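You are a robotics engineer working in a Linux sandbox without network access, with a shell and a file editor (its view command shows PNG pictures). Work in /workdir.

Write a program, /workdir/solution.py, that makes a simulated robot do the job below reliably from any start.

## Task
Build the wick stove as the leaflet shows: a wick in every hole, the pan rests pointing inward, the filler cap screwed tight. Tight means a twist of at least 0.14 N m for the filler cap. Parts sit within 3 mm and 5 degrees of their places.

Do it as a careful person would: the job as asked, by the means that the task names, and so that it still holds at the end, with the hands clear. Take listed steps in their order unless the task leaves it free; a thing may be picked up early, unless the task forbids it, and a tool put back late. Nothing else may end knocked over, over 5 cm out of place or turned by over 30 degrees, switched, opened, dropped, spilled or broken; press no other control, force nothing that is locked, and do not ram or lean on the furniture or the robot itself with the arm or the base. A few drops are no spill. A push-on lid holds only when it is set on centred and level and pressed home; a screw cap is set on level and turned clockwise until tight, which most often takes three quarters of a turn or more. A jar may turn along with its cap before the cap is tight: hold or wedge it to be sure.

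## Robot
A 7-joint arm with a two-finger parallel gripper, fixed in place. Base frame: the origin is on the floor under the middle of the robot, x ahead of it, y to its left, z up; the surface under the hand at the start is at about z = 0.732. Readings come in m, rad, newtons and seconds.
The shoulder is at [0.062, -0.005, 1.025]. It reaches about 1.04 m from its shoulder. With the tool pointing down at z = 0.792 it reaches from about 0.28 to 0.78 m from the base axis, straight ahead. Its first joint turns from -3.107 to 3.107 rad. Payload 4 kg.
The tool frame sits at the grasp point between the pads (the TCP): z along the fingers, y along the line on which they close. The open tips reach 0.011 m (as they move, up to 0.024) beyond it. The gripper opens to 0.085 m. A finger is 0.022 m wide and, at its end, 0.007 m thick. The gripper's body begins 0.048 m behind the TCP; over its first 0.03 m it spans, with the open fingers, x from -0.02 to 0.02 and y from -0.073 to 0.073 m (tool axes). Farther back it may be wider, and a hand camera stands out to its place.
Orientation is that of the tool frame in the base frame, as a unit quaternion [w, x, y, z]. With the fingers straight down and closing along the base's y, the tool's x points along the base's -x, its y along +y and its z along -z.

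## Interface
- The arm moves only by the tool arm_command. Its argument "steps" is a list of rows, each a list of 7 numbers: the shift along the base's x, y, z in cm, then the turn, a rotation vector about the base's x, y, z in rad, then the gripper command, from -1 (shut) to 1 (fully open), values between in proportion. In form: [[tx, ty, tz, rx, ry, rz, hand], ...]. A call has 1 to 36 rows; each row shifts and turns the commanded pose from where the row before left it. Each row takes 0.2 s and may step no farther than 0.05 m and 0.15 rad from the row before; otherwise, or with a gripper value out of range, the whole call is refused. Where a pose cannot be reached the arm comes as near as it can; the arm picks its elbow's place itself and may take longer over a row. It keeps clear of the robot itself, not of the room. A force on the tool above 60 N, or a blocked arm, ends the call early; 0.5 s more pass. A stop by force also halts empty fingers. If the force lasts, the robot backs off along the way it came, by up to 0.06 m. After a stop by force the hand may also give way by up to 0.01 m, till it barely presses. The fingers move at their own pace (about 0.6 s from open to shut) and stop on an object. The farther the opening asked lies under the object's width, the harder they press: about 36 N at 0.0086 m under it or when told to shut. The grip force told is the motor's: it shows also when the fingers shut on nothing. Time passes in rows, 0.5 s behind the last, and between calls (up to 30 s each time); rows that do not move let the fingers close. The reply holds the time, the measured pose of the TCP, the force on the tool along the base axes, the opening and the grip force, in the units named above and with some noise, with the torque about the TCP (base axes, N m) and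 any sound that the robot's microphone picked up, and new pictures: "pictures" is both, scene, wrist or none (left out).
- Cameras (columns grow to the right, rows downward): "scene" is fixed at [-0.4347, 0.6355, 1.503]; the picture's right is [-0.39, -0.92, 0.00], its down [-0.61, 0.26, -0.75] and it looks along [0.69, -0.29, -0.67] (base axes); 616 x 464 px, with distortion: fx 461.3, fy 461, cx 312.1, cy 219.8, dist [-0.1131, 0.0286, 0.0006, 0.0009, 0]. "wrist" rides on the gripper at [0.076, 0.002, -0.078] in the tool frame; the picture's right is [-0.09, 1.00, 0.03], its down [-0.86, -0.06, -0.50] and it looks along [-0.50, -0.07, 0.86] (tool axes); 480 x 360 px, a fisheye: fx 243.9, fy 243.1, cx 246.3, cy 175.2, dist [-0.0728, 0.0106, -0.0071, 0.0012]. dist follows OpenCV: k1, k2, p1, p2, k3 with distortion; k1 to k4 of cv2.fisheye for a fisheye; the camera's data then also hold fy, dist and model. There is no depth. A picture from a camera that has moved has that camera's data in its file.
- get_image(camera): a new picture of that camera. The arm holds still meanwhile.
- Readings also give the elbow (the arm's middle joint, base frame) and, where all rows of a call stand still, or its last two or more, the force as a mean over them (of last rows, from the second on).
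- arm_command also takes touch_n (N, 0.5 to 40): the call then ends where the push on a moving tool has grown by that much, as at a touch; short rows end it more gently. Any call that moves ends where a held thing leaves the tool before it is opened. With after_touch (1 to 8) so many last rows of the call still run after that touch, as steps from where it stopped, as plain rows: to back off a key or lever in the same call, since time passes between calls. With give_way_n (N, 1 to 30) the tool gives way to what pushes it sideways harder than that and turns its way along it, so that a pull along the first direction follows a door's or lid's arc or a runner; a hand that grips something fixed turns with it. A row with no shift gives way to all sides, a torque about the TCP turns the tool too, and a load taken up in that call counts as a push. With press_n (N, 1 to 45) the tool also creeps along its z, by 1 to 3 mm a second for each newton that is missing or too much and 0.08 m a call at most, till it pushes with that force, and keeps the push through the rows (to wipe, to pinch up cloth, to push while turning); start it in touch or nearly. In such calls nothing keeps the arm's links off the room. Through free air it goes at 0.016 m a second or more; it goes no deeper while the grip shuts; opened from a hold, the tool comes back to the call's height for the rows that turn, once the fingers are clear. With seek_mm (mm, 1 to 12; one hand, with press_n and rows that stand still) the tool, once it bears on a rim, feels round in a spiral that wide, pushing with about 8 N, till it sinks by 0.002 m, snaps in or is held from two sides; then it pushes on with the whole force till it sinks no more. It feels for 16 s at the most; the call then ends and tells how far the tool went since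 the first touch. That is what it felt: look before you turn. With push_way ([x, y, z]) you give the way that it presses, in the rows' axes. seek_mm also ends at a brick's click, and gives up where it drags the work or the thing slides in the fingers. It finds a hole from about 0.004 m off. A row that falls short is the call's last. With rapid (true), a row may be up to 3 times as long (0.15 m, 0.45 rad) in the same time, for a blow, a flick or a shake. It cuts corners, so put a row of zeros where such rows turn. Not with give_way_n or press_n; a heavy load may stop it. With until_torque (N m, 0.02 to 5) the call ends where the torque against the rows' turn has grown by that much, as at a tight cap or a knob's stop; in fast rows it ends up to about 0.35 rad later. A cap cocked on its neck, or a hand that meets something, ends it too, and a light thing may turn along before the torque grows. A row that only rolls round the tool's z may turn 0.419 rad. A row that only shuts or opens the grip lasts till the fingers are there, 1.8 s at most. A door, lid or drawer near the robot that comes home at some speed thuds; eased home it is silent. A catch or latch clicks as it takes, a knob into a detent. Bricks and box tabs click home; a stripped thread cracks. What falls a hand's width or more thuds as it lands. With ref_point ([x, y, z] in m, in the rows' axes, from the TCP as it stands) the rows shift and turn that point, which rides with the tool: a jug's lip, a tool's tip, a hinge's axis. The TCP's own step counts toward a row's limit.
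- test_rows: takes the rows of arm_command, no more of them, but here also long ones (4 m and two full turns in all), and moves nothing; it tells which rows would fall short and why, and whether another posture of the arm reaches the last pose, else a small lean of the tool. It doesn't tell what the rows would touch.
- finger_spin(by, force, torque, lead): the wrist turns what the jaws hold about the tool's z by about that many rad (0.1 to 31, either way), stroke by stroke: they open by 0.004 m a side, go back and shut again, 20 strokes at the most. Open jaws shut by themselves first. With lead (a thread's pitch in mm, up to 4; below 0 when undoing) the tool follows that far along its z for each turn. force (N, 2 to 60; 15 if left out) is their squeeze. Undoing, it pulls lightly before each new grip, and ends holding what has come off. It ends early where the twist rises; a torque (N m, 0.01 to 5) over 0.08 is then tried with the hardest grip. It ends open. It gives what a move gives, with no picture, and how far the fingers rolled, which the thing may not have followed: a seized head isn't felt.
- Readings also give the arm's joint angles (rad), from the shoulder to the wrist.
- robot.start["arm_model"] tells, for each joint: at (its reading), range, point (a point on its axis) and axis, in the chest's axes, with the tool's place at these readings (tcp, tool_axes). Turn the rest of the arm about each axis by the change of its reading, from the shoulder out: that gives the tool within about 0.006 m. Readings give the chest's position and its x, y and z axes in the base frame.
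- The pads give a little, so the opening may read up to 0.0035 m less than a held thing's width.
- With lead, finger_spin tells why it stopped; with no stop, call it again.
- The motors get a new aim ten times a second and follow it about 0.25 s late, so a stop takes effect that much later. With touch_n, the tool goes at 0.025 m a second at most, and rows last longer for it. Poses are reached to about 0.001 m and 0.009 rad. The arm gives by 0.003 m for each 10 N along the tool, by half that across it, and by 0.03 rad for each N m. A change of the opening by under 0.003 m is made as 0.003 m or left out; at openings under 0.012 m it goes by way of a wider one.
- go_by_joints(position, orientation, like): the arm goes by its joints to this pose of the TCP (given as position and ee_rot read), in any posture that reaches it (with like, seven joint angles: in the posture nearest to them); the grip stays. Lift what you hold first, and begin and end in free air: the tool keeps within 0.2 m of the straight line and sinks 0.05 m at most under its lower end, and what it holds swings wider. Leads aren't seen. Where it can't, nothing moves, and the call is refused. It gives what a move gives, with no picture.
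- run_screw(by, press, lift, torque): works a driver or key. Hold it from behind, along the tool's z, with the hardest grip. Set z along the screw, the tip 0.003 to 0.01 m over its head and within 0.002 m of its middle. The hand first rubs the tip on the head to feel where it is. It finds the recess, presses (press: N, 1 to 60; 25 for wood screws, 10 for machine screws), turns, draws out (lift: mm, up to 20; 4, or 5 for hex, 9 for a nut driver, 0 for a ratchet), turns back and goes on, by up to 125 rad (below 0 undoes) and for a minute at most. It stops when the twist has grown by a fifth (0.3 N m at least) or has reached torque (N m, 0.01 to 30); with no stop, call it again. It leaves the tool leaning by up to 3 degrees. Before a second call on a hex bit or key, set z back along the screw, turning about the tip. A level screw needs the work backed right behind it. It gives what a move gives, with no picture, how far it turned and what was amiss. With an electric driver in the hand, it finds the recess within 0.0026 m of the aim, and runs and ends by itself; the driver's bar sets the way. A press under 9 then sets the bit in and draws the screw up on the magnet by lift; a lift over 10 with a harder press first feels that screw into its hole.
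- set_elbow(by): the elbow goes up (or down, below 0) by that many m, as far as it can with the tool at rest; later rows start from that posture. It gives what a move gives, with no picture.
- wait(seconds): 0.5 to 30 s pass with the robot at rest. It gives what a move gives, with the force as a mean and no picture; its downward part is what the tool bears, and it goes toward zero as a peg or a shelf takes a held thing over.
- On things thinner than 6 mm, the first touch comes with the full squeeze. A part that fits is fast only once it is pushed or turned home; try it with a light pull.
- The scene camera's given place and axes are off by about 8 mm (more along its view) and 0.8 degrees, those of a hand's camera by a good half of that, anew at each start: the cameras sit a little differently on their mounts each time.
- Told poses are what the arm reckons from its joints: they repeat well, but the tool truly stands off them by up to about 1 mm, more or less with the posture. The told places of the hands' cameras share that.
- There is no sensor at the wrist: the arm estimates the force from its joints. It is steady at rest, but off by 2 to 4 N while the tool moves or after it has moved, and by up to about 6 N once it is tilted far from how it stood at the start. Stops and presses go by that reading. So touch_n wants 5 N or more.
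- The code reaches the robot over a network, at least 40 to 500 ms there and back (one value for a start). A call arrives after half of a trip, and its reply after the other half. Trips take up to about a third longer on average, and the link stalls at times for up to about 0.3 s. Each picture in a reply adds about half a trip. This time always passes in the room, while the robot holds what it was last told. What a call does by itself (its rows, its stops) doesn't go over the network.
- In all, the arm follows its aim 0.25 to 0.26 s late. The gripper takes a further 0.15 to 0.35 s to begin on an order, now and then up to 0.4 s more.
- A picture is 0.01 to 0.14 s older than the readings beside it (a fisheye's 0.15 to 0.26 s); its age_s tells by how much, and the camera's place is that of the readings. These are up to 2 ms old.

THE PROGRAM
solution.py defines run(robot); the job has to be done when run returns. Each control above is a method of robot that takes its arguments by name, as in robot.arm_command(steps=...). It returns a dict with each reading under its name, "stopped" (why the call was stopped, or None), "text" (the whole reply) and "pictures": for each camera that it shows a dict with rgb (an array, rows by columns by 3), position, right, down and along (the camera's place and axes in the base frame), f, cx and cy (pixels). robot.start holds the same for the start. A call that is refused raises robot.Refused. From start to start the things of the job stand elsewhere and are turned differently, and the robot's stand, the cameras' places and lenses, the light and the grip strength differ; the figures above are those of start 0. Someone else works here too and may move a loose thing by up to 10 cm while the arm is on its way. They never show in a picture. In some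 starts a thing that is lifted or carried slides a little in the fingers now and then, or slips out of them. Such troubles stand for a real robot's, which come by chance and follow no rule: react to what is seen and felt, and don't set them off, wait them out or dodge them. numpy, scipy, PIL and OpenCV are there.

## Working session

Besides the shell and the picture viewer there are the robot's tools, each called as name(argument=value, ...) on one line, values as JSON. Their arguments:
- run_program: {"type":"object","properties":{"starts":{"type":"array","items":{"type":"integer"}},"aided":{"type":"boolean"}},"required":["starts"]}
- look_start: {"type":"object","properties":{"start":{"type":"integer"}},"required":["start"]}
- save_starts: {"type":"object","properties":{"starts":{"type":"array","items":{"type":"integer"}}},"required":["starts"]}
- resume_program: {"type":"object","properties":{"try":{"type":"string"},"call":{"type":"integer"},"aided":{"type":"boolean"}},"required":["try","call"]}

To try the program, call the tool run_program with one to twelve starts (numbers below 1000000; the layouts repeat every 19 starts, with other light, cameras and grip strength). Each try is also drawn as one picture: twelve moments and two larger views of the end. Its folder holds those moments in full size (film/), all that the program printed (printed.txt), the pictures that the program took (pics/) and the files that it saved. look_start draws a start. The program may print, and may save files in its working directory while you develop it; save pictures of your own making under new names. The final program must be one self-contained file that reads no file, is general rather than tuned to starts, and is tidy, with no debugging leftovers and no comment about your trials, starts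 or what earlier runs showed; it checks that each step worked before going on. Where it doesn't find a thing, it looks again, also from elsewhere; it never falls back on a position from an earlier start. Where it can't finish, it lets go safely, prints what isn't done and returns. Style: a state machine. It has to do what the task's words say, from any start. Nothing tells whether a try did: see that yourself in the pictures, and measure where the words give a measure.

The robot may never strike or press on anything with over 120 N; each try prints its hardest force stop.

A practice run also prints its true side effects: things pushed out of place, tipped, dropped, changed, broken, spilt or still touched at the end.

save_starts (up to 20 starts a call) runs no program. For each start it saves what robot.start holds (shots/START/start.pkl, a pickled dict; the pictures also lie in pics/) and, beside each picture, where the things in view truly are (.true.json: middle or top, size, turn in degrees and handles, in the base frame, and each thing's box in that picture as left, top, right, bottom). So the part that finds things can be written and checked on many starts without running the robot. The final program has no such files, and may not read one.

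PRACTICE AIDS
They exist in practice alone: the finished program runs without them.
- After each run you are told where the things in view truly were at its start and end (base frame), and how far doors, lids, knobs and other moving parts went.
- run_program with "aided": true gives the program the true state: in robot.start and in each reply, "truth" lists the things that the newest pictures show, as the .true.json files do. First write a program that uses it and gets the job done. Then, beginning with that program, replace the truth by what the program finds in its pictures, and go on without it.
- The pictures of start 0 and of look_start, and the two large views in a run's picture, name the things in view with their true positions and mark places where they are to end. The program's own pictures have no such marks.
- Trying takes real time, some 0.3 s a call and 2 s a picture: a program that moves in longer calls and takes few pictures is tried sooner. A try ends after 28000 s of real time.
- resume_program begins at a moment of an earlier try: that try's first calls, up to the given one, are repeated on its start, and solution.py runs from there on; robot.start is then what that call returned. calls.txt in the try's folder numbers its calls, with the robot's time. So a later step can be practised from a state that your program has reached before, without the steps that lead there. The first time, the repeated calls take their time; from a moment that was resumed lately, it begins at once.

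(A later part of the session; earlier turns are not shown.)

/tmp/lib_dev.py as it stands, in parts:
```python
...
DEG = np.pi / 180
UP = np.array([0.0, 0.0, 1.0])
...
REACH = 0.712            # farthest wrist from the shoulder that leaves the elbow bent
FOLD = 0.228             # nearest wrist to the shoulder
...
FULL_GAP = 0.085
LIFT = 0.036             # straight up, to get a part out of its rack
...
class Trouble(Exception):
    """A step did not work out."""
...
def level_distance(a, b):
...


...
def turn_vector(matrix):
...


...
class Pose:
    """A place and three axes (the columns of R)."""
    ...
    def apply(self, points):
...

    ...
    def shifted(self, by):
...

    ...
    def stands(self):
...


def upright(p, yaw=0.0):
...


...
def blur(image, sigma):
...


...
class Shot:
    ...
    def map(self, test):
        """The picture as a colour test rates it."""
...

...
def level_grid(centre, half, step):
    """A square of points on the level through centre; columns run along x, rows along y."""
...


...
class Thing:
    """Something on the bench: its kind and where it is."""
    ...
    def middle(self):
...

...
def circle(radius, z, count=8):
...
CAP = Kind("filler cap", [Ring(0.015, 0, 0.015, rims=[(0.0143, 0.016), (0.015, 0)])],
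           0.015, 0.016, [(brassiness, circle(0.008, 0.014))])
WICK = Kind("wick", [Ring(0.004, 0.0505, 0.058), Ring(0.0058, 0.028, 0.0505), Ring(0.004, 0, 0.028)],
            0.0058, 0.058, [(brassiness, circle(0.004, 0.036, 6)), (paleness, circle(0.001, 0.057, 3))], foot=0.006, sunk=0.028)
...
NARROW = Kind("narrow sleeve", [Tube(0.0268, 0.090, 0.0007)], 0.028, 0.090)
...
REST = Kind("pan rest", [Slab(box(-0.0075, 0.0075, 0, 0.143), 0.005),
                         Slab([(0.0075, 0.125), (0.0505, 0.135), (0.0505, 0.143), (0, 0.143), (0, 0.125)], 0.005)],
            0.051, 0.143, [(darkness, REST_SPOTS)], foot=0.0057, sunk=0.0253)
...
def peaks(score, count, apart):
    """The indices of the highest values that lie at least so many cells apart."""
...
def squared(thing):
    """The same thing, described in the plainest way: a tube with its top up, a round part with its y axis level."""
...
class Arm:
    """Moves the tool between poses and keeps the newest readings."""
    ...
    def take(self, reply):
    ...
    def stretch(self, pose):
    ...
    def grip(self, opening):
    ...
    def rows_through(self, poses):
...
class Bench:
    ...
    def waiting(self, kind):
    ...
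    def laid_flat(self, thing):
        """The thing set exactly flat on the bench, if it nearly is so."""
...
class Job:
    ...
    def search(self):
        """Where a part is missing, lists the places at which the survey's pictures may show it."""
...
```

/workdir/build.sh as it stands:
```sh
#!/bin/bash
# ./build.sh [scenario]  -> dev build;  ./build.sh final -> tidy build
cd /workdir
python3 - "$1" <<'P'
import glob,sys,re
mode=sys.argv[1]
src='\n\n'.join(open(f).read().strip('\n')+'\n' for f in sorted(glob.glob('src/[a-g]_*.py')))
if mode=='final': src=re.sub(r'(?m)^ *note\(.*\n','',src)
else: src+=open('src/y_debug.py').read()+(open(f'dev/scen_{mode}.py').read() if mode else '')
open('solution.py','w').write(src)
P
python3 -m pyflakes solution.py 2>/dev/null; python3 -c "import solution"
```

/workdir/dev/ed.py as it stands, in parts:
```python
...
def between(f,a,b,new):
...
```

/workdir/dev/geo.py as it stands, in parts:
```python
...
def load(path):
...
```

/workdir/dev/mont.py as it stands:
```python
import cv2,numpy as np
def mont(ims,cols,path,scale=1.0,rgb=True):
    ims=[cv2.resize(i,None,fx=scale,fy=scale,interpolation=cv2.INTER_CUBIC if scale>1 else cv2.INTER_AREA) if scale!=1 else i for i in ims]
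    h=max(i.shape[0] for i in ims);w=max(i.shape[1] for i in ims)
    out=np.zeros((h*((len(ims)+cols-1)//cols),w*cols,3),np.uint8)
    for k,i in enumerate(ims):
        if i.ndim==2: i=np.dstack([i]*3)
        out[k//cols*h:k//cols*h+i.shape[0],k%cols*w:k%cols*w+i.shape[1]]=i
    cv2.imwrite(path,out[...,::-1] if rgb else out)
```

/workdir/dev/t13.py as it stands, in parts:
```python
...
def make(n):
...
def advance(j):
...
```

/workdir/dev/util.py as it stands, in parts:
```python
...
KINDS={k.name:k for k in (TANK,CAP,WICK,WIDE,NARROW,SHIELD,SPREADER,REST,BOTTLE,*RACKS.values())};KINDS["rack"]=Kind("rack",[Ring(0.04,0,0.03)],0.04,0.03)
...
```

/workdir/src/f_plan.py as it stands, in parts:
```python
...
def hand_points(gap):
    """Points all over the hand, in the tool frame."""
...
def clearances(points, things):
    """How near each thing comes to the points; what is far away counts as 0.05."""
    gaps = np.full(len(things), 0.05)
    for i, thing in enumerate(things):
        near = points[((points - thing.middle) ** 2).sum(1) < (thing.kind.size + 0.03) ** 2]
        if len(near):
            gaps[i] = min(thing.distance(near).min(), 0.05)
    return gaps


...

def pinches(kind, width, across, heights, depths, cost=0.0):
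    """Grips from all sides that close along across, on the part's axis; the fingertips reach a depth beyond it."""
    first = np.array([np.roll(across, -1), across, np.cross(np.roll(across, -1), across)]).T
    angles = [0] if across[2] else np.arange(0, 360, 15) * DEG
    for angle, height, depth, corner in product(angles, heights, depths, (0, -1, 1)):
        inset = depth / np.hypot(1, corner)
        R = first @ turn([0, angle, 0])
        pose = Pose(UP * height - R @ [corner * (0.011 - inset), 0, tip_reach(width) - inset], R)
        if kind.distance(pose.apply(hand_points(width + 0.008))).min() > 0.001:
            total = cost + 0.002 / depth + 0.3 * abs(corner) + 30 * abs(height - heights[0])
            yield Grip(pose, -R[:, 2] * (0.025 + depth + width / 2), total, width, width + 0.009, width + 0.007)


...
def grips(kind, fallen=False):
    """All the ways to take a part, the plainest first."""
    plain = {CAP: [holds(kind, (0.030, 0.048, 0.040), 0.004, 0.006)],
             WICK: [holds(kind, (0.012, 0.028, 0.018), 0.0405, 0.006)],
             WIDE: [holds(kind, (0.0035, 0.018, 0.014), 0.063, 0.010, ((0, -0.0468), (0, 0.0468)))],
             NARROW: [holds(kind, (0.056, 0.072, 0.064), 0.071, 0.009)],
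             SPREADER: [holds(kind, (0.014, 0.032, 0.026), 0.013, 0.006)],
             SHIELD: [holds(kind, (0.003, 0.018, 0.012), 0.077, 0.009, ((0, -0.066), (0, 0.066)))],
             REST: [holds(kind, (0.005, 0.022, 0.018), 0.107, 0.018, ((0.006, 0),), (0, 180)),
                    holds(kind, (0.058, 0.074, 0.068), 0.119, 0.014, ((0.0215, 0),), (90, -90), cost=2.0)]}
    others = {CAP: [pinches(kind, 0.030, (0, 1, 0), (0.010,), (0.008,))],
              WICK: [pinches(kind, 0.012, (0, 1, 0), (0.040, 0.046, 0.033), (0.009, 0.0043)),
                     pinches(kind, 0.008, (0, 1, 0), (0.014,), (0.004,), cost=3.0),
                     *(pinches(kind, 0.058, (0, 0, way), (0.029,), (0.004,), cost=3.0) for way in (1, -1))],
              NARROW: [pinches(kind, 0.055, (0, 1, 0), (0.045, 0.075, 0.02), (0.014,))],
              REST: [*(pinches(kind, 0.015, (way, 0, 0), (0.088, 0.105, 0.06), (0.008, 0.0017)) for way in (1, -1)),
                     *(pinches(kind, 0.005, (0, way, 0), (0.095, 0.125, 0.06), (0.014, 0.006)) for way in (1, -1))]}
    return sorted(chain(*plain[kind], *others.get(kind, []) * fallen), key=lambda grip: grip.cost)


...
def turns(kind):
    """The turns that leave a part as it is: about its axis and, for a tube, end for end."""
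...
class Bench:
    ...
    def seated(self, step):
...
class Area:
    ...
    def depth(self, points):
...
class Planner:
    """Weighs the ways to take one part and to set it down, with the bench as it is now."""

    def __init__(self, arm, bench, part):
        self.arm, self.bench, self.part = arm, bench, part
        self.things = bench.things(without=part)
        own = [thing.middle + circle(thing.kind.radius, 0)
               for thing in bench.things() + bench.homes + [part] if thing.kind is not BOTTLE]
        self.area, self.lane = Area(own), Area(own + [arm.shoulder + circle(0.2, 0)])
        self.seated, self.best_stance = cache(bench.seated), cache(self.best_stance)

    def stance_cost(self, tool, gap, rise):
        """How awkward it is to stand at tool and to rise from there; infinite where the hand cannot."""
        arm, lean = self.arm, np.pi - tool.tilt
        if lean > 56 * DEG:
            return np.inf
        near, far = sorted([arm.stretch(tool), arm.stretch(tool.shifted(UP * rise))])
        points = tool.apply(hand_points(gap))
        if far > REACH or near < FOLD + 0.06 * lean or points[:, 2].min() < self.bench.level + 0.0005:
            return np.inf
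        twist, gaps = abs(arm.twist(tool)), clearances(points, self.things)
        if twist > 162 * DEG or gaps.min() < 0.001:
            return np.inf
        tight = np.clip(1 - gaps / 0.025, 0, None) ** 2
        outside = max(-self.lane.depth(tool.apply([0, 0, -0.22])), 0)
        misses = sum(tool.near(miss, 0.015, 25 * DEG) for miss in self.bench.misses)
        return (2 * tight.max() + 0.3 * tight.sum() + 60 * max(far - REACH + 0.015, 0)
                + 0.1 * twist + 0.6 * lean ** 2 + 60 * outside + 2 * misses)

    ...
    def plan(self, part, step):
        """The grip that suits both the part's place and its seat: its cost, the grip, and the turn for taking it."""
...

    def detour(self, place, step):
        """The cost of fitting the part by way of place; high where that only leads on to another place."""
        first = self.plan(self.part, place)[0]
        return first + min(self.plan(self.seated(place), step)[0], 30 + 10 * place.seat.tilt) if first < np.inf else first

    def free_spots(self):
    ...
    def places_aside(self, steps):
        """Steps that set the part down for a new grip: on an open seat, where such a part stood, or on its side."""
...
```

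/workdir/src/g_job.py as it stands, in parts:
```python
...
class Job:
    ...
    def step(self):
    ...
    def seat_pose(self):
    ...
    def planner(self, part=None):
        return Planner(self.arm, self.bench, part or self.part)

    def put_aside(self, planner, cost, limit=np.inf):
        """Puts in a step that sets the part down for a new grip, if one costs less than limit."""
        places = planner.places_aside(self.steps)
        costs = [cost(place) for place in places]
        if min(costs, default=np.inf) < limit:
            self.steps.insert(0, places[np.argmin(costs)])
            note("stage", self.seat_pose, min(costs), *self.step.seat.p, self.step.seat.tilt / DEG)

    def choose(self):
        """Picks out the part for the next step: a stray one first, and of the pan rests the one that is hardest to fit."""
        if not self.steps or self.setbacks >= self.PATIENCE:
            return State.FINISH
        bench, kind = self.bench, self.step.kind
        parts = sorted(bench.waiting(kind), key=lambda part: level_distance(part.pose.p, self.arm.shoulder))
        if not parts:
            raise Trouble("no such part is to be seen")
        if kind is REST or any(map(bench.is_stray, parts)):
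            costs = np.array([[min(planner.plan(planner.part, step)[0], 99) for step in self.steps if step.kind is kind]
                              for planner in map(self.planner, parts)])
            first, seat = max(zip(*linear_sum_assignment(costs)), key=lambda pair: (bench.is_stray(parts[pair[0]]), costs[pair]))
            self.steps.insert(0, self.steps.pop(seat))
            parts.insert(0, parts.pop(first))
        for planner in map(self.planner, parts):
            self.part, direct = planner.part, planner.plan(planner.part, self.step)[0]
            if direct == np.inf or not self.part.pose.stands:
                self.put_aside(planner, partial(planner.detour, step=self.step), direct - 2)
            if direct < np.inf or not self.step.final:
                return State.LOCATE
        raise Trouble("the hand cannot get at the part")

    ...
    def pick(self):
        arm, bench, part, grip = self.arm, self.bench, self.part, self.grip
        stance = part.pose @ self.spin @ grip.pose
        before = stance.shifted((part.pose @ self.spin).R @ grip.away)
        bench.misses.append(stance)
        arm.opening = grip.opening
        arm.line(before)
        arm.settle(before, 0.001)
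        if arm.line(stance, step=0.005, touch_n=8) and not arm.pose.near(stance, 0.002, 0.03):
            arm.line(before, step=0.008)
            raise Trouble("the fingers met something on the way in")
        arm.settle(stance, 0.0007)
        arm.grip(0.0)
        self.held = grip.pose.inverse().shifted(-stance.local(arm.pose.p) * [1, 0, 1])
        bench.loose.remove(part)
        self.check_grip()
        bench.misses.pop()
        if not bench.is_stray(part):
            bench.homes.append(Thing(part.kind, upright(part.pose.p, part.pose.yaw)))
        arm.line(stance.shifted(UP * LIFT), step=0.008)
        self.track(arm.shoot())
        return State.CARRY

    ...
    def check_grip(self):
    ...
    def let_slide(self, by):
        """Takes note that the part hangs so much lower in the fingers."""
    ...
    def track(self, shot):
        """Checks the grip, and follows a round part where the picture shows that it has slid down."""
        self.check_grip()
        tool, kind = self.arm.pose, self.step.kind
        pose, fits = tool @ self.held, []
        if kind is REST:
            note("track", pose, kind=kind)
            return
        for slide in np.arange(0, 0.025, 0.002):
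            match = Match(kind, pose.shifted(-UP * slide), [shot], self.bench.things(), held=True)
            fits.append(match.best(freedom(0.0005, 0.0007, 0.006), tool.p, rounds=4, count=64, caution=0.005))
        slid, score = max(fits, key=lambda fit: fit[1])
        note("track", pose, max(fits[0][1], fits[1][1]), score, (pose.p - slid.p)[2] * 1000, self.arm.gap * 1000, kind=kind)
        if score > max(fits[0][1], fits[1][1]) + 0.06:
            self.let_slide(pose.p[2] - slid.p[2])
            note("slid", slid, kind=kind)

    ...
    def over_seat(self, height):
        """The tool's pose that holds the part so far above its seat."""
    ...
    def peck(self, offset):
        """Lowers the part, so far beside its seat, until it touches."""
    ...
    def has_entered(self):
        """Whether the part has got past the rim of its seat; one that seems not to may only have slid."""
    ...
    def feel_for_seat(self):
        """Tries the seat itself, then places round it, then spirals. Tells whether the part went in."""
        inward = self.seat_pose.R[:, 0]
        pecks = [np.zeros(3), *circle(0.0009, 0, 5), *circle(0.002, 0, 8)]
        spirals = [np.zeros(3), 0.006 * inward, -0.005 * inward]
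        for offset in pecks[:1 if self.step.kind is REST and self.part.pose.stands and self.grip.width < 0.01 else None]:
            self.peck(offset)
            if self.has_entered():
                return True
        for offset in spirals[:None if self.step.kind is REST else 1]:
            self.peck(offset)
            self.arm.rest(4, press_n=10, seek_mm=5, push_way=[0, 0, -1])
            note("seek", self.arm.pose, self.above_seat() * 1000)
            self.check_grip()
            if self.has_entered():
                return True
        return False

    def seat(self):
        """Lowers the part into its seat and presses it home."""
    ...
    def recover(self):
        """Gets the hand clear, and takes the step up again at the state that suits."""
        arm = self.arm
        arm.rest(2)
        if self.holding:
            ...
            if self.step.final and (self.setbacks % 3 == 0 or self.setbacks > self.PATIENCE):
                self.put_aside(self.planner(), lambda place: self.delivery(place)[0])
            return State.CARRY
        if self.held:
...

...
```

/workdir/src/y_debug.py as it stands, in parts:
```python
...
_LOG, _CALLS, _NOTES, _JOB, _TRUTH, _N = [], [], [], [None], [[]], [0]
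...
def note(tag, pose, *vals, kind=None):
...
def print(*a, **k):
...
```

View /tmp/n.png

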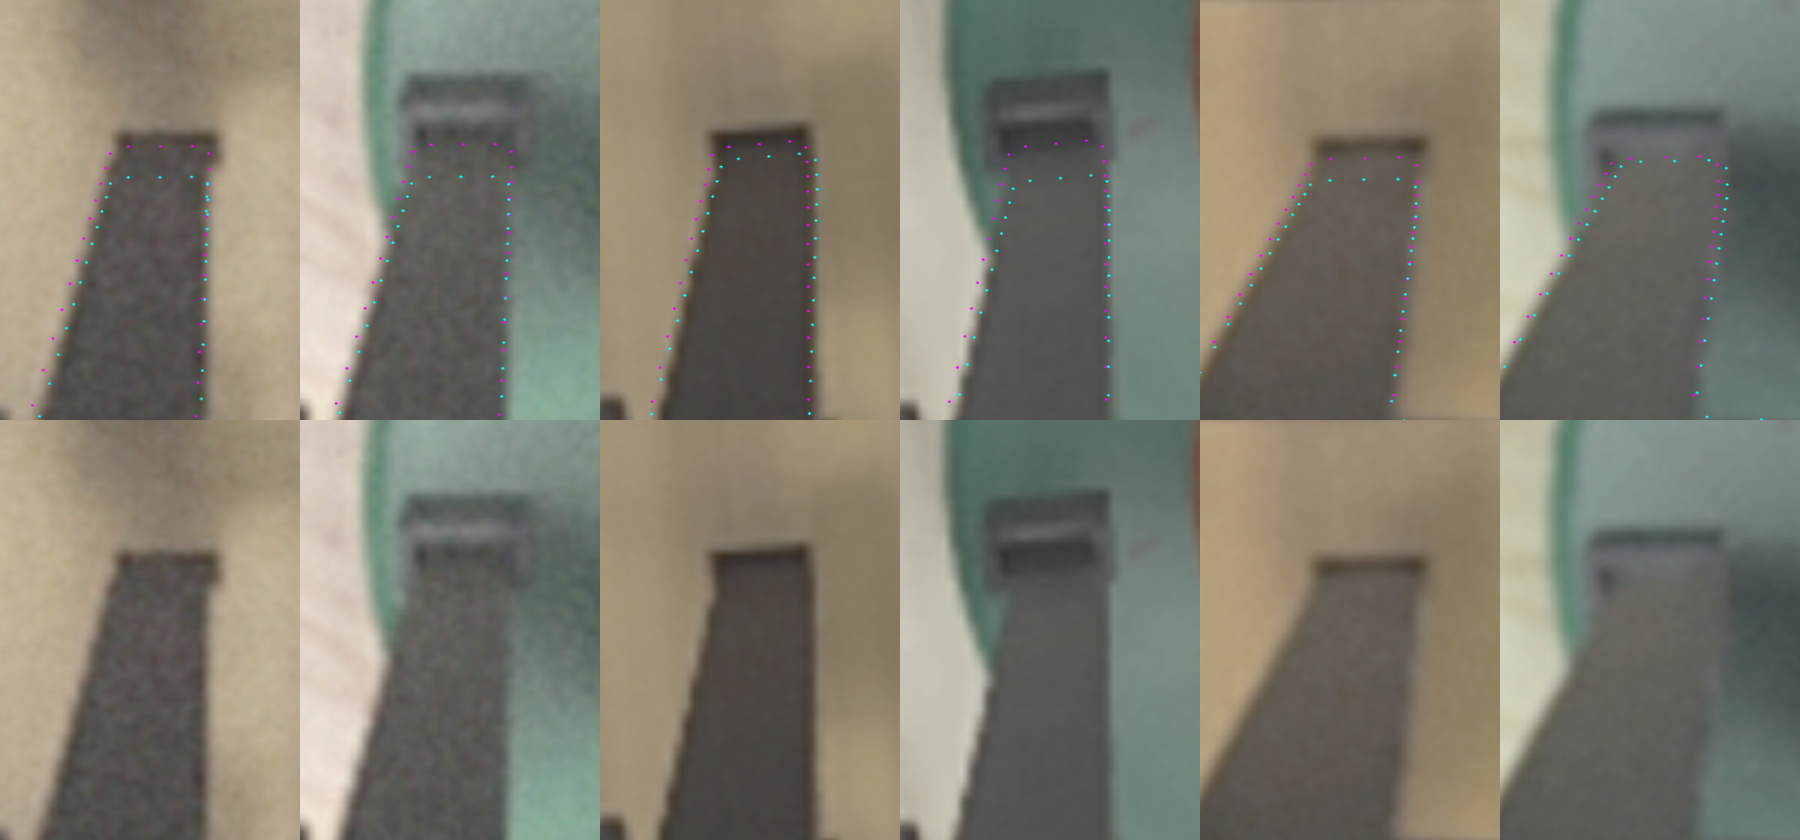

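```bash
cd /workdir && cat dev/ed.py && python3 - <<'E'
import sys;sys.path.insert(0,'dev')
def sub(f,a,b):
    s=open(f).read();assert s.count(a)==1,(f,a,s.count(a));open(f,'w').write(s.replace(a,b))
f='src/f_plan.py'
sub(f,'''def pinches(kind, width, across, heights, depths, cost=0.0):''','''def pinches(kind, width, across, heights, depths, cost=0.0):''')
sub(f,'''    angles = [0] if across[2] else np.arange(0, 360, 15) * DEG
''','''    angles = [0] if across[2] else np.add.outer([0, 90, 180, 270], [0, 13, 26, 37, 45, 53, 64, 77]).ravel() * DEG
''')
sub(f,'(0.088, 0.105, 0.06), (0.008, 0.0017)','(0.088, 0.11, 0.06), (0.008, 0.0017)')
sub(f,'''    """Weighs the ways to take one part and to set it down, with the bench as it is now."""

    def __init__(self, arm, bench, part):
        self.arm, self.bench, self.part = arm, bench, part
''','''    """Weighs the ways to take one part and to set it down, with the bench as it is now.

    A plan keeps a margin to all limits, so that it still holds when the part is in the fingers.
    """

    def __init__(self, arm, bench, part, margin=True):
        self.arm, self.bench, self.part, self.margin = arm, bench, part, margin
''')
sub(f,'''        self.seated, self.best_stance = cache(bench.seated), cache(self.best_stance)
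''','''        self.seated, self.best_stance, self.plan = cache(bench.seated), cache(self.best_stance), cache(self.plan)
''')
sub(f,'''        arm, lean = self.arm, np.pi - tool.tilt
        if lean > 56 * DEG:
            return np.inf
        near, far = sorted([arm.stretch(tool), arm.stretch(tool.shifted(UP * rise))])
        points = tool.apply(hand_points(gap))
        if far > REACH or near < FOLD + 0.06 * lean or points[:, 2].min() < self.bench.level + 0.0005:
            return np.inf
        twist, gaps = abs(arm.twist(tool)), clearances(points, self.things)
        if twist > 162 * DEG or gaps.min() < 0.001:
            return np.inf
''','''        arm, lean, slack = self.arm, np.pi - tool.tilt, 1 - self.margin
        if lean > (56 + 3 * slack) * DEG:
            return np.inf
        near, far = sorted([arm.stretch(tool), arm.stretch(tool.shifted(UP * rise))])
        twist = abs(arm.twist(tool))
        if max(far - REACH, FOLD + 0.06 * lean - near) > 0.006 * slack or twist > (162 + 6 * slack) * DEG:
            return np.inf
        points = tool.apply(hand_points(gap))
        gaps = clearances(points, self.things)
        if min(gaps.min(), points[:, 2].min() - self.bench.level + 0.0005) < 0.001 - 0.002 * slack:
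            return np.inf
''')
sub(f,'''    def detour(self, place, step):
        """The cost of fitting the part by way of place; high where that only leads on to another place."""
        first = self.plan(self.part, place)[0]
        return first + min(self.plan(self.seated(place), step)[0], 30 + 10 * place.seat.tilt) if first < np.inf else first
''','''    def detour(self, part, step, places, place):
        """The cost of fitting part by way of place and, if need be, of another of the places, where it stands."""
        first, there = self.plan(part, place)[0], self.seated(place)
        rest = self.plan(there, step)[0] if first < np.inf else 0
        if rest == np.inf and not place.seat.stands:
            rest = min((self.detour(there, step, [], other) for other in places if other.seat.stands), default=rest)
        return first + 2 + rest
''')
f='src/g_job.py'
sub(f,'''        return Planner(self.arm, self.bench, part or self.part)

    def put_aside(self, planner, cost, limit=np.inf):
        """Puts in a step that sets the part down for a new grip, if one costs less than limit."""
        places = planner.places_aside(self.steps)
''','''        return Planner(self.arm, self.bench, part or self.part, margin=not self.held)

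    def put_aside(self, places, cost, limit=np.inf):
        """Puts in a step that sets the part down for a new grip, if one costs less than limit."""
''')
sub(f,'''                self.put_aside(planner, partial(planner.detour, step=self.step), direct - 2)
''','''                places = planner.places_aside(self.steps)
                self.put_aside(places, partial(planner.detour, self.part, self.step, places), direct)
''')
sub(f,'''self.put_aside(self.planner(), lambda place''','''self.put_aside(self.planner().places_aside(self.steps), lambda place''')
sub(f,'''        self.check_grip()
        tool, kind = self.arm.pose, self.step.kind
        pose, fits = tool @ self.held, []
        if kind is REST:
            note("track", pose, kind=kind)
            return
''','''        self.check_grip()
        tool, kind = self.arm.pose, self.step.kind
        if kind is REST:
            note("track", tool @ self.held, kind=kind)
            return
        pose, fits = tool @ self.held, []
''')
sub(f,'''        if score > max(fits[0][1], fits[1][1]) + 0.06:
            self.let_slide(pose.p[2] - slid.p[2])
''','''        slide = pose.p[2] - slid.p[2]
        if slide > 0.003 and score > fits[0][1] + 5 * slide:
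            self.let_slide(slide - 0.001)
''')
sub(f,'''        note("track", pose, max(fits[0][1], fits[1][1]), score''','''        note("track", pose, fits[0][1], score''')
sub(f,'''        """Tries the seat itself, then places round it, then spirals. Tells whether the part went in."""
        inward = self.seat_pose.R[:, 0]
        pecks = [np.zeros(3), *circle(0.0009, 0, 5), *circle(0.002, 0, 8)]
        spirals = [np.zeros(3), 0.006 * inward, -0.005 * inward]
        for offset in pecks[:1 if self.step.kind is REST and self.part.pose.stands and self.grip.width < 0.01 else None]:
            self.peck(offset)
            if self.has_entered():
                return True
        for offset in spirals[:None if self.step.kind is REST else 1]:
            self.peck(offset)
''','''        """Pecks, each time where the seat is most likely to be, then feels in spirals. Tells whether the part went in."""
        pecks, spirals = 14, [0]
        if self.step.kind is REST:
            # Held by its edges, a pan rest would swing away in a spiral.
            pecks, spirals = (3, [0, 0.006, -0.005]) if self.grip.width < 0.01 else (40, [])
        offsets = level_grid(np.zeros(3), 0.004, 0.0002)
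        odds = np.exp(-np.linalg.norm(offsets, axis=-1) / 0.001)
        for _ in range(pecks):
            self.peck(offsets[peaks(blur(odds, 2), 1, 1)[0]])
            if self.has_entered():
                return True
            odds *= 1 - np.exp(-(level_distance(offsets, self.arm.pose.p - self.over_seat(0).p) / 0.0007) ** 2)
        for inward in spirals:
            self.peck(inward * self.seat_pose.R[:, 0])
''')
E
cat > dev/t54.py <<'E'
from util import *
rng=np.random.default_rng(0)
for sig in (0.0008,0.0013,0.002):
 for w,dec in ((0.0007,0.001),(0.0006,0.0015),(0.0008,0.0015),(0.0007,0.002)):
  N=[]
  for t in range(200):
    true=np.r_[rng.normal(0,sig,2),0]
    offsets = level_grid(np.zeros(3), 0.004, 0.0002)
    odds = np.exp(-np.linalg.norm(offsets, axis=-1) / dec)
    for n in range(61):
        p=offsets[peaks(blur(odds, 2), 1, 1)[0]]+np.r_[rng.normal(0,0.00035,2),0]
        if abs(p[0]-true[0])<0.00075 and abs(p[1]-true[1])<0.0005: break
        odds *= 1 - np.exp(-(level_distance(offsets,p) / w) ** 2)
    N.append(n+1)
  N=np.array(N);print(sig,w,dec,[(N<=k).mean() for k in (1,3,14,40,60)])
E
cd dev && OMP_NUM_THREADS=1 python3 t54.py
```

```text
def sub(f,a,b):
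    f='/workdir/src/'+f;s=open(f).read();assert s.count(a)==1,(f,s.count(a),a);open(f,'w').write(s.replace(a,b))
def between(f,a,b,new):
    f='/workdir/src/'+f;s=open(f).read();i=s.index(a);j=s.index(b,i) if b else len(s);open(f,'w').write(s[:i]+new+s[j:])
0.0008 0.0007 0.001 [0.27, 0.565, 0.935, 0.985, 0.995]
0.0008 0.0006 0.0015 [0.295, 0.565, 0.91, 0.99, 0.99]
0.0008 0.0008 0.0015 [0.26, 0.545, 0.875, 0.955, 0.965]
0.0008 0.0007 0.002 [0.25, 0.575, 0.875, 0.955, 0.985]
0.0013 0.0007 0.001 [0.075, 0.24, 0.695, 0.93, 0.97]
0.0013 0.0006 0.0015 [0.105, 0.29, 0.72, 0.95, 0.975]
0.0013 0.0008 0.0015 [0.145, 0.325, 0.73, 0.89, 0.95]
0.0013 0.0007 0.002 [0.18, 0.375, 0.745, 0.91, 0.955]
0.002 0.0007 0.001 [0.07, 0.19, 0.505, 0.72, 0.83]
0.002 0.0006 0.0015 [0.065, 0.15, 0.485, 0.79, 0.9]
0.002 0.0008 0.0015 [0.045, 0.19, 0.515, 0.775, 0.865]
0.002 0.0007 0.002 [0.06, 0.135, 0.445, 0.765, 0.865]
```

```bash
cd /workdir/dev && export OMP_NUM_THREADS=1 && python3 - <<'E'
from ed import *
sub('g_job.py','axis=-1) / 0.001)\n','axis=-1) / 0.0012)\n');sub('g_job.py','/ 0.0007) ** 2)','/ 0.0006) ** 2)')
E
cat > t55.py <<'E'
from t13 import *
rng=np.random.default_rng(int(sys.argv[1]))
ids=[int(x) for x in sys.argv[3:]] or range(104)
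for i in list(ids)[int(sys.argv[1])::2]:
    d,name,p,R,tp,ty=pickle.load(open(f'fp/fallen_{i}.pkl','rb'))
    if not name.startswith(sys.argv[2]) and sys.argv[2]!='all': continue
    rng=np.random.default_rng(i)
    kind=KINDS[name];n=int(d.split('start')[1])%19;j=make(n);b=j.bench
    k=rng.integers(0,{WICK:8,REST:3}.get(kind,1));t0=time.time()
    def skip():
        w=sorted(b.waiting(j.step.kind),key=lambda t:level_distance(t.pose.p,j.arm.shoulder))
        if w: b.loose.remove(w[0]);b.homes.append(Thing(w[0].kind,upright(w[0].pose.p,w[0].pose.yaw)))
    while j.step.kind is not kind: skip();b.fitted.append(j.steps.pop(0))
    n0=len(b.fitted)
    while len(b.fitted)<n0+k:
        if kind is REST: advance(j)
        else: skip();b.fitted.append(j.steps.pop(0))
    if kind is REST:
        j.choose();b.loose.remove(j.part);b.homes.append(Thing(REST,upright(j.part.pose.p,j.part.pose.yaw)));j.steps=[s for s in j.steps if s.final]
    else: skip()
    th=b.laid_flat(squared(Thing(kind,Pose(p+UP*b.level,R))));b.loose.append(th)
    out=f"{i} L{n} {name[:6]} k{k} z{(th.middle[2]-b.level)*1000:.0f} tilt{th.pose.tilt/DEG:.0f} r{level_distance(th.middle,b.tank.pose.p)*1000:.0f} "
    try:
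        for _ in range(9):
            out+=advance(j)
            if not j.steps or (kind is not REST and len(b.fitted)>n0+k): break
        else: out+=' LOOP'
    except Trouble as e: out+=' FAIL'
    print(out,round(time.time()-t0),flush=True)
E
(timeout 570 python3 t55.py 0 all > /tmp/a.txt 2>&1 & timeout 570 python3 t55.py 1 all > /tmp/b.txt 2>&1; wait; cat /tmp/a.txt /tmp/b.txt | sort -k3,3 -k1,1n)
```

```text
                                 ~~~~^^^^^^^^^^^^^^^^^^^^^^^^^^^
    d,name,p,R,tp,ty=pickle.load(open(f'fp/fallen_{i}.pkl','rb'))
FileNotFoundError: [Errno 2] No such file or directory: 'fp/fallen_3.pkl'
  File "/workdir/dev/t55.py", line 5, in <module>
6 L0 pan re k1 z3 tilt90 r137  |pan 0.6 0w5 FAIL 3
8 L0 pan re k2 z69 tilt64 r298  |pan 2.3 37w5 1
16 L1 pan re k1 z3 tilt90 r212  |panLAY 2.9 90w15 |pan 3.8 37w15 |pan 0.5 0w5 8
18 L1 pan re k2 z27 tilt112 r169  |panLAY 5.1 116w15 |pan 3.8 37w15 8
Traceback (most recent call last):
0 L0 wick k6 z6 tilt90 r158  |wicLAY 5.1 90w58 |wic 4.1 53w12 116
1 L0 wick k3 z6 tilt90 r157  |wicLAY 2.1 64w12 |wic 3.5 45w12 152
2 L0 wick k6 z6 tilt90 r221  |wicLAY 5.0 90w8 |wic 4.1 53w12 101
10 L1 wick k6 z6 tilt90 r255  |wic 3.8 45w12 76
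12 L1 wick k4 z7 tilt96 r198  |wicLAY 0.8 90w12 |wic 3.5 45w12 153
20 L11 wick k7 z6 tilt90 r143  |wicLAY 4.4 127w12 |wic 5.1 45w12 93
4 L0 wind s k0 z47 tilt0 r310  |win 2.6 8 4
14 L1 wind s k0 z111 tilt3 r13  |win 3.0 0 6
```

```bash
cd /workdir/dev && export OMP_NUM_THREADS=1 && python3 - <<'E'
from ed import *
between('f_plan.py','    def stance_cost','    def detour','''    def strain(self, tool, rise):
        """How awkward it is for the arm to stand at tool and to rise from there; infinite where it cannot."""
        arm, lean = self.arm, np.pi - tool.tilt
        if lean > (56 + 3 * self.slack) * DEG:
            return np.inf
        near, far = sorted([arm.stretch(tool), arm.stretch(tool.shifted(UP * rise))])
        twist = abs(arm.twist(tool))
        if max(far - REACH, FOLD + 0.06 * lean - near) > 0.006 * self.slack or twist > (162 + 6 * self.slack) * DEG:
            return np.inf
        outside = max(-self.lane.depth(tool.apply([0, 0, -0.22])), 0)
        misses = sum(tool.near(miss, 0.015, 25 * DEG) for miss in self.bench.misses)
        return 60 * max(far - REACH + 0.015, 0) + 0.1 * twist + 0.6 * lean ** 2 + 60 * outside + 2 * misses

    def crowding(self, tool, gap):
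        """How little room the hand has at tool; infinite where it has none."""
        points, least = tool.apply(hand_points(gap)), 0.001 - 0.002 * self.slack
        if points[:, 2].min() < self.bench.level + least - 0.0005:
            return np.inf
        gaps = clearances(points, self.things)
        tight = np.clip(1 - gaps / 0.025, 0, None) ** 2
        return 2 * tight.max() + 0.3 * tight.sum() if gaps.min() >= least else np.inf

    def best_stance(self, thing, grip, gap, rise):
        """The cost of the best way to stand at thing with the tool's pose grip, and the turn of thing that it takes."""
        best, spins = (np.inf, None), turns(thing.kind)
        strains = [self.strain(thing.pose @ spin @ grip, rise) for spin in spins]
        for i in np.argsort(strains):
            if strains[i] < best[0] and (cost := strains[i] + self.crowding(thing.pose @ spins[i] @ grip, gap)) < best[0]:
                best = (cost, spins[i])
        return best

    def plan(self, part, step):
        """The grip that suits both the part's place and its seat: its cost, the grip, and the turn for taking it."""
        best = (np.inf, None, None)
        for grip in grips(part.kind, not (part.pose.stands and step.seat.stands)):
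            taking = (part, grip.pose, grip.opening, LIFT)
            setting = (self.seated(step), grip.pose, grip.width + 0.005, step.hover + 0.012)
            cost = grip.cost
            for stance in (taking, setting) if part is self.part else (setting, taking):
                if cost < best[0]:
                    cost += self.best_stance(*stance)[0]
            if cost < best[0]:
                best = (cost, grip, self.best_stance(*taking)[1])
        return best

''')
sub('f_plan.py','''    A plan keeps a margin to all limits, so that it still holds when the part is in the fingers.
    """

    def __init__(self, arm, bench, part, margin=True):
        self.arm, self.bench, self.part, self.margin = arm, bench, part, margin
''','''    With slack the limits are a little wider, so that a plan still holds when the part is in the fingers.
    """

    def __init__(self, arm, bench, part, slack=False):
        self.arm, self.bench, self.part, self.slack = arm, bench, part, slack
''')
sub('g_job.py','margin=not self.held','slack=bool(self.held)')
s=open('t55.py').read().replace("or range(104)","or sorted(int(f[10:-4]) for f in glob.glob('fp/*.pkl'))");open('t55.py','w').write(s)
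E
(timeout 570 python3 t55.py 0 all > /tmp/a.txt 2>&1 & timeout 570 python3 t55.py 1 all > /tmp/b.txt 2>&1; wait; cat /tmp/a.txt /tmp/b.txt | sort -k3,3 -k1,1n)
```

```text
5 L0 flame  k0 z16 tilt7 r158  |fla 1.4 0 2
15 L1 flame  k0 z164 tilt0 r3  |fla 2.3 0 2
25 L11 narrow k0 z27 tilt90 r385  |narLAY 0.6 90w55 |nar 4.1 37w55 20
6 L0 pan re k1 z3 tilt90 r137  |pan 0.6 0w5 FAIL 2
7 L0 pan re k2 z20 tilt75 r138  |pan 4.8 37w15 3
8 L0 pan re k2 z69 tilt64 r298  |pan 2.3 37w5 1
16 L1 pan re k1 z3 tilt90 r212  |panLAY 2.9 90w15 |pan 3.8 37w15 |pan 0.5 0w5 9
17 L1 pan re k2 z3 tilt90 r157  FAIL 1
18 L1 pan re k2 z27 tilt112 r169  |panLAY 5.1 116w15 |pan 3.8 37w15 11
0 L0 wick k6 z6 tilt90 r158  |wicLAY 5.1 90w58 |wic 4.1 53w12 139
1 L0 wick k3 z6 tilt90 r157  |wicLAY 2.1 64w12 |wic 3.5 45w12 194
2 L0 wick k6 z6 tilt90 r221  |wicLAY 5.0 90w8 |wic 4.1 53w12 143
9 L1 wick k3 z64 tilt67 r72  |wic 5.8 45w12 93
10 L1 wick k6 z6 tilt90 r255  |wic 3.8 45w12 61
11 L1 wick k1 z35 tilt2 r435  2
12 L1 wick k4 z7 tilt96 r198  |wicLAY 0.8 90w12 |wic 3.5 45w12 150
13 L1 wick k7 z6 tilt90 r200  |wicLAY 2.2 90w12 |wic 3.7 45w12 104
20 L11 wick k7 z6 tilt90 r143  |wicLAY 4.4 127w12 |wic 5.1 45w12 104
22 L11 wick k6 z6 tilt90 r188  |wic 2.5 0 5
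4 L0 wind s k0 z47 tilt0 r310  |win 2.6 8 3
14 L1 wind s k0 z111 tilt3 r13  |win 3.0 0 6
```

```bash
cd /workdir/dev && export OMP_NUM_THREADS=1 && python3 -c "
from util import *
for k in (WICK,REST,CAP,NARROW): print(k.name,len(grips(k,True)))
print(len(hand_points(0.02)))" && timeout 400 python3 -m cProfile -s cumtime t55.py 0 all 10 2>&1 | head -42 | cut -c1-130
```

```text
wick 694
pan rest 1616
filler cap 121
narrow sleeve 171
1878
10 L1 wick k6 z6 tilt90 r255  |wic 3.8 45w12 68
         22862318 function calls (22770078 primitive calls) in 68.282 seconds

   Ordered by: cumulative time

   ncalls  tottime  percall  cumtime  percall filename:lineno(function)
    515/1    0.006    0.000   68.284   68.284 {built-in method builtins.exec}
        1    0.000    0.000   68.283   68.283 t55.py:1(<module>)
        1    0.000    0.000   67.638   67.638 t13.py:12(advance)
       76    0.097    0.001   67.621    0.890 lib_dev.py:1222(plan)
    10964    0.495    0.000   67.336    0.006 lib_dev.py:1213(best_stance)
        1    0.000    0.000   66.714   66.714 lib_dev.py:1506(choose)
        1    0.000    0.000   61.861   61.861 lib_dev.py:1499(put_aside)
    47/23    0.000    0.000   61.861    2.690 lib_dev.py:1236(detour)
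    50491    0.358    0.000   53.776    0.001 lib_dev.py:1204(crowding)
    39574   10.799    0.000   51.865    0.001 lib_dev.py:1012(clearances)
138975/63088    0.030    0.000   43.702    0.001 {built-in method builtins.min}
       27    0.000    0.000   43.687    1.618 lib_dev.py:1241(<genexpr>)
  1522647   25.396    0.000   25.396    0.000 {method 'reduce' of 'numpy.ufunc' objects}
   732925    0.290    0.000   21.869    0.000 {method 'sum' of 'numpy.ndarray' objects}
   732925    0.195    0.000   21.578    0.000 _methods.py:49(_sum)
   128835    0.094    0.000   15.694    0.000 lib_dev.py:439(distance)
   129513    0.397    0.000   15.039    0.000 lib_dev.py:458(distance)
   263136    0.599    0.000   10.084    0.000 lib_dev.py:1191(strain)
   379719    9.357    0.000    9.406    0.000 lib_dev.py:380(distance)
    72451    0.199    0.000    6.010    0.000 lib_dev.py:859(twist)
    72451    1.508    0.000    5.593    0.000 lib_dev.py:82(yaw_of)
    76330    1.401    0.000    4.251    0.000 lib_dev.py:423(distance)
   712833    1.506    0.000    3.027    0.000 lib_dev.py:442(middle)
   150361    0.075    0.000    3.006    0.000 {method 'max' of 'numpy.ndarray' objects}
   150369    0.049    0.000    2.931    0.000 _methods.py:41(_amax)
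   627466    2.018    0.000    2.860    0.000 lib_dev.py:95(__matmul__)
   817580    2.570    0.000    2.693    0.000 lib_dev.py:101(apply)
    72451    1.187    0.000    2.405    0.000 numeric.py:2373(isclose)
   263325    0.465    0.000    1.670    0.000 lib_dev.py:120(tilt)
       71    0.004    0.000    1.583    0.022 __init__.py:1(<module>)
   302936    0.295    0.000    1.390    0.000 fromnumeric.py:2241(clip)
   386351    0.226    0.000    1.285    0.000 fromnumeric.py:51(_wrapfunc)
   144902    0.406    0.000    1.038    0.000 lib_dev.py:856(stretch)
   129514    0.132    0.000    0.966    0.000 fromnumeric.py:3190(min)
   289804    0.354    0.000    0.957    0.000 fromnumeric.py:89(_wrapreduction_any_all)
   700774    0.383    0.000    0.945    0.000 lib_dev.py:91(__init__)
```

```bash
cd /workdir/dev && export OMP_NUM_THREADS=1 && python3 - <<'E'
from ed import *
sub('f_plan.py','''    gaps = np.full(len(things), 0.05)
    for i, thing in enumerate(things):
        near = points[((points - thing.middle) ** 2).sum(1) < (thing.kind.size + 0.03) ** 2]
''','''    gaps, squares = np.full(len(things), 0.05), (points ** 2).sum(1)
    for i, thing in enumerate(things):
        middle = thing.middle
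        near = points[squares - points @ (2 * middle) < (thing.kind.size + 0.025) ** 2 - middle @ middle]
''')
sub('g_job.py','''                self.put_aside(places, partial(planner.detour, self.part, self.step, places), direct)
''','''                self.put_aside(places, partial(planner.detour, self.part, self.step, []), direct)
                if direct == np.inf and self.step.final:
                    self.put_aside(places, partial(planner.detour, self.part, self.step, places))
''')
E
nohup sh -c 'python3 t55.py 0 all > /tmp/a.txt 2>&1 & python3 t55.py 1 all > /tmp/b.txt 2>&1; wait' >/dev/null 2>&1 &
sleep 560; cat /tmp/a.txt /tmp/b.txt | sort -k3,3 -k1,1n
```

```text
5 L0 flame  k0 z16 tilt7 r158  |fla 1.4 0 1
15 L1 flame  k0 z164 tilt0 r3  |fla 2.3 0 1
26 L11 flame  k0 z13 tilt0 r212  |fla 1.2 0 0
37 L12 flame  k0 z13 tilt0 r176  |fla 1.2 0 1
49 L15 flame  k0 z13 tilt0 r298  |fla 1.1 0 0
60 L16 flame  k0 z19 tilt22 r249  |fla 1.9 4w14 2
72 L2 flame  k0 z13 tilt0 r161  |fla 1.6 4 1
82 L3 flame  k0 z63 tilt3 r103  |fla 2.2 8 1
92 L4 flame  k0 z19 tilt23 r240  |fla 1.8 12w14 1
25 L11 narrow k0 z27 tilt90 r385  |narLAY 0.6 90w55 |nar 4.1 37w55 10
35 L12 narrow k0 z45 tilt0 r406  |nar 1.3 0 0
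48 L15 narrow k0 z45 tilt0 r397  |nar 1.7 8 0
58 L16 narrow k0 z27 tilt90 r445  |nar 4.8 53w55 5
6 L0 pan re k1 z3 tilt90 r137  |pan 0.6 0w5 FAIL 1
7 L0 pan re k2 z20 tilt75 r138  |pan 4.8 37w15 2
8 L0 pan re k2 z69 tilt64 r298  |pan 2.3 37w5 1
16 L1 pan re k1 z3 tilt90 r212  |panLAY 2.9 90w15 |pan 3.8 37w15 |pan 0.5 0w5 3
17 L1 pan re k2 z3 tilt90 r157  FAIL 0
18 L1 pan re k2 z27 tilt112 r169  |panLAY 5.1 116w15 |pan 3.8 37w15 2
28 L11 pan re k1 z3 tilt90 r187  |panUP 10.7 53w15 |pan 1.5 0w5 |pan 0.4 0w5 1
29 L11 pan re k2 z6 tilt93 r199  |panLAY 2.2 90w15 |pan 4.7 53w15 2
38 L12 pan re k0 z6 tilt90 r157  |panLAY 3.8 116w15 |pan 5.1 45w15 |pan 0.5 0w5 |pan 0.5 0w5 3
40 L12 pan re k1 z28 tilt72 r282  |pan 1.4 45w5 |pan 0.5 0w5 1
50 L15 pan re k2 z72 tilt2 r282  |pan 5.0 28w58 0
61 L16 pan re k1 z54 tilt47 r126  |pan 4.0 53w5 |pan 0.5 0w5 2
62 L16 pan re k1 z122 tilt1 r93  |pan 2.2 0w5 |pan 0.5 0w5 0
63 L16 pan re k1 z3 tilt90 r209  |panLAY 1.5 90w15 |pan 4.1 45w15 |pan 0.6 0w5 3
73 L2 pan re k2 z75 tilt2 r275  |pan 0.5 0w5 0
75 L2 pan re k1 z3 tilt90 r195  |panLAY 2.6 77w15 |pan 3.9 37w15 |pan 0.5 0w5 2
84 L3 pan re k1 z44 tilt85 r302  |pan 0.5 0w5 FAIL 1
94 L4 pan re k0 z7 tilt93 r173  |panLAY 2.2 103w15 |pan 4.1 53w15 |pan 2.4 24w5 |pan 0.5 0w5 1
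105 L5 pan re k0 z59 tilt93 r84  |pan 0.5 0w5 |pan 0.5 0w5 FAIL 3
0 L0 wick k6 z6 tilt90 r158  |wicLAY 5.1 90w58 |wic 4.1 53w12 25
1 L0 wick k3 z6 tilt90 r157  |wicLAY 2.1 64w12 |wic 3.5 45w12 38
2 L0 wick k6 z6 tilt90 r221  |wicLAY 5.0 90w8 |wic 4.1 53w12 24
9 L1 wick k3 z64 tilt67 r72  |wic 5.8 45w12 26
10 L1 wick k6 z6 tilt90 r255  |wic 3.8 45w12 13
11 L1 wick k1 z35 tilt2 r435  1
12 L1 wick k4 z7 tilt96 r198  |wicLAY 0.8 90w12 |wic 3.5 45w12 29
13 L1 wick k7 z6 tilt90 r200  |wicLAY 2.2 90w12 |wic 3.7 45w12 20
19 L11 wick k4 z6 tilt90 r200  |wicLAY 4.4 90w58 |wic 4.0 53w12 30
20 L11 wick k7 z6 tilt90 r143  |wicLAY 4.4 127w12 |wic 5.1 45w12 22
21 L11 wick k2 z6 tilt90 r143  |wicLAY 3.9 127w12 |wic 5.2 53w12 44
22 L11 wick k6 z6 tilt90 r188  |wic 2.5 0 3
24 L11 wick k3 z6 tilt90 r216  |wic 2.6 0 11
30 L12 wick k0 z35 tilt2 r300  |wic 2.2 0 1
31 L12 wick k4 z62 tilt80 r81  |wicLAY 3.7 90w12 |wic 5.6 45w12 46
32 L12 wick k7 z59 tilt100 r86  |wicLAY 6.2 90w58 |wic 5.7 45w12 32
33 L12 wick k7 z6 tilt90 r224  |wicLAY 6.7 90w58 |wic 5.7 45w12 25
41 L15 wick k5 z35 tilt1 r346  1
42 L15 wick k0 z40 tilt91 r318  |wicLAY 4.2 90w12 |wic 3.1 37w12 69
43 L15 wick k4 z6 tilt90 r206  |wicLAY 5.4 90w58 |wic 3.1 37w12 33
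44 L15 wick k5 z6 tilt90 r142  |wicLAY 1.7 90w12 |wic 4.0 53w12 28
45 L15 wick k7 z8 tilt102 r241  |wicLAY 1.0 90w12 |wic 3.8 45w12 21
46 L15 wick k4 z1 tilt92 r175  |wic 2.5 0 8
53 L16 wick k6 z7 tilt96 r181  |wicLAY 2.8 90w12 |wic 4.5 53w12 26
54 L16 wick k2 z6 tilt90 r183  |wicLAY 5.9 90w58 |wic 4.0 53w12 43
55 L16 wick k7 z6 tilt90 r195  |wicLAY 5.8 90w58 |wic 4.2 53w12 21
56 L16 wick k2 z6 tilt90 r175  |wic 2.7 0 12
57 L16 wick k0 z8 tilt99 r188  19
64 L2 wick k4 z6 tilt90 r237  |wicLAY 6.2 90w58 |wic 3.5 45w12 43
65 L2 wick k1 z6 tilt90 r169  |wicLAY 1.8 77w12 |wic 3.5 45w12 34
66 L2 wick k7 z6 tilt90 r140  |wicLAY 2.4 90w12 |wic 3.7 45w12 17
67 L2 wick k6 z71 tilt1 r38  |wic 4.0 12 3
68 L2 wick k3 z6 tilt90 r142  |wicLAY 2.7 90w12 |wic 3.5 45w12 53
69 L2 wick k0 z71 tilt1 r35  |wic 3.3 8 14
76 L3 wick k4 z6 tilt90 r157  |wicLAY 2.7 90w12 |wic 3.4 37w12 56
77 L3 wick k0 z60 tilt87 r93  |wicLAY 3.0 77w12 |wic 3.1 37w12 50
79 L3 wick k0 z71 tilt1 r35  |wic 2.8 20 21
87 L4 wick k4 z40 tilt88 r244  |wic 5.2 53w12 18
89 L4 wick k6 z6 tilt90 r158  2
97 L5 wick k1 z6 tilt90 r172  |wicLAY 2.6 90w12 |wic 3.5 37w12 54
99 L5 wick k7 z8 tilt98 r142  FAIL 1
4 L0 wind s k0 z47 tilt0 r310  |win 2.6 8 2
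14 L1 wind s k0 z111 tilt3 r13  |win 3.0 0 3
36 L12 wind s k0 z108 tilt10 r13  |win 2.5 0 4
59 L16 wind s k0 z67 tilt90 r209  |win 5.5 44w3 3
71 L2 wind s k0 z48 tilt0 r181  |win 2.8 12 1
101 L5 wind s k0 z48 tilt0 r215  |win 2.2 0 1
```

```bash
cd /workdir && pkill -f t55.py; cat > dev/scen_drop.py <<'E'

# ---- scenario: let some parts go on the way, recover for real
_follow = Arm.follow
_RNG = [None]; _TODO = []
def _follow2(self, route):
    j = _JOB[0]
    if _RNG[0] is None:
        r = _RNG[0] = np.random.default_rng(int(j.robot.start["pictures"]["wrist"]["f"] * 1000))
        _TODO.extend([*r.choice(np.arange(1, 9), 2, replace=False), r.integers(13, 16), r.choice([0, 0, 9, 10, 10, 11, 12])])
    r = _RNG[0]
    if j.held and len(j.bench.fitted) in _TODO:
        _TODO.remove(len(j.bench.fitted))
        poses, last = [], self.pose
        for leg in route:
            for pose, following in zip(leg, leg[1:] + [None]):
                if (following is None or np.linalg.norm(following.p - last.p) > 0.042
                        or np.linalg.norm(turn_vector(following.R @ last.R.T)) > 0.135):
                    poses.append(pose); last = pose
        poses = poses[:33]
        n = int(r.integers(1, len(poses)))
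        rows = self.rows_through(poses[:n + 3])
        hand = min(2 * (self.gap + 0.012) / FULL_GAP - 1, 1)
        self.take(self.robot.arm_command(steps=[[float(v) for v in row] + [hand if i >= n else -1] for i, row in enumerate(rows)], pictures="none"))
        self.grip(0.0)
        note("dropped", self.pose, n, len(poses), *self.pose.p)
        raise Trouble("let go")
    _follow(self, route)
Arm.follow = _follow2
_print = lambda *a, **k: __import__("builtins").print(*a, **k) if str(a[0]).startswith(("Not done", "The stove")) or "Error" in str(a[0]) else None
E
cat > dev/sl.py <<'E'
import sys,re
for d in sys.argv[1:]:
    print('==',d[5:],end=' ');n={};out=[]
    for l in open(d+'/notes.txt'):
        l=l.strip();m=re.search(r': track s\d+.* err (\S+) (\S+) (\S+) tilt (\S+)/(\S+)',l)
        if ': touch' in l: n[l.split(':')[0]]=n.get(l.split(':')[0],0)+1
        l=re.sub(r'stopped in row \d+: |; the commanded pose.*one|the arm was stopped: |the part ','',l)
        if m:
            e=[float(x) for x in m.groups()]
            if (max(map(abs,e[:3]))>3.5 or abs(e[3]-e[4])>3.5) and not (out and ': track' in out[-1]): out.append(l)
        elif ': search' in l: out.append(' '.join(l.split(':')[1].split()[:6]+l.split('err')[-1].split()[:5]))
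        elif ': examine' in l or ': stage' in l: out.append(l.split(':')[1])
        elif ': plan' in l and out and out[-1].startswith((' exam',' stage')): out[-1]+=' |'+l.split(':')[1]
        elif l.startswith('>>') or 'slid' in l: out.append(l[:400])
        elif 'tight' in l: print('cap',l.split()[-2],end=' ')
        elif l.startswith('cpu'): print(l,end=' ')
    print({k:v for k,v in n.items() if v>1})
    for l in out[:int(__import__('os').environ.get('N',40))]: print(' ',l)
E
./build.sh drop
```

```text
(no output)
```

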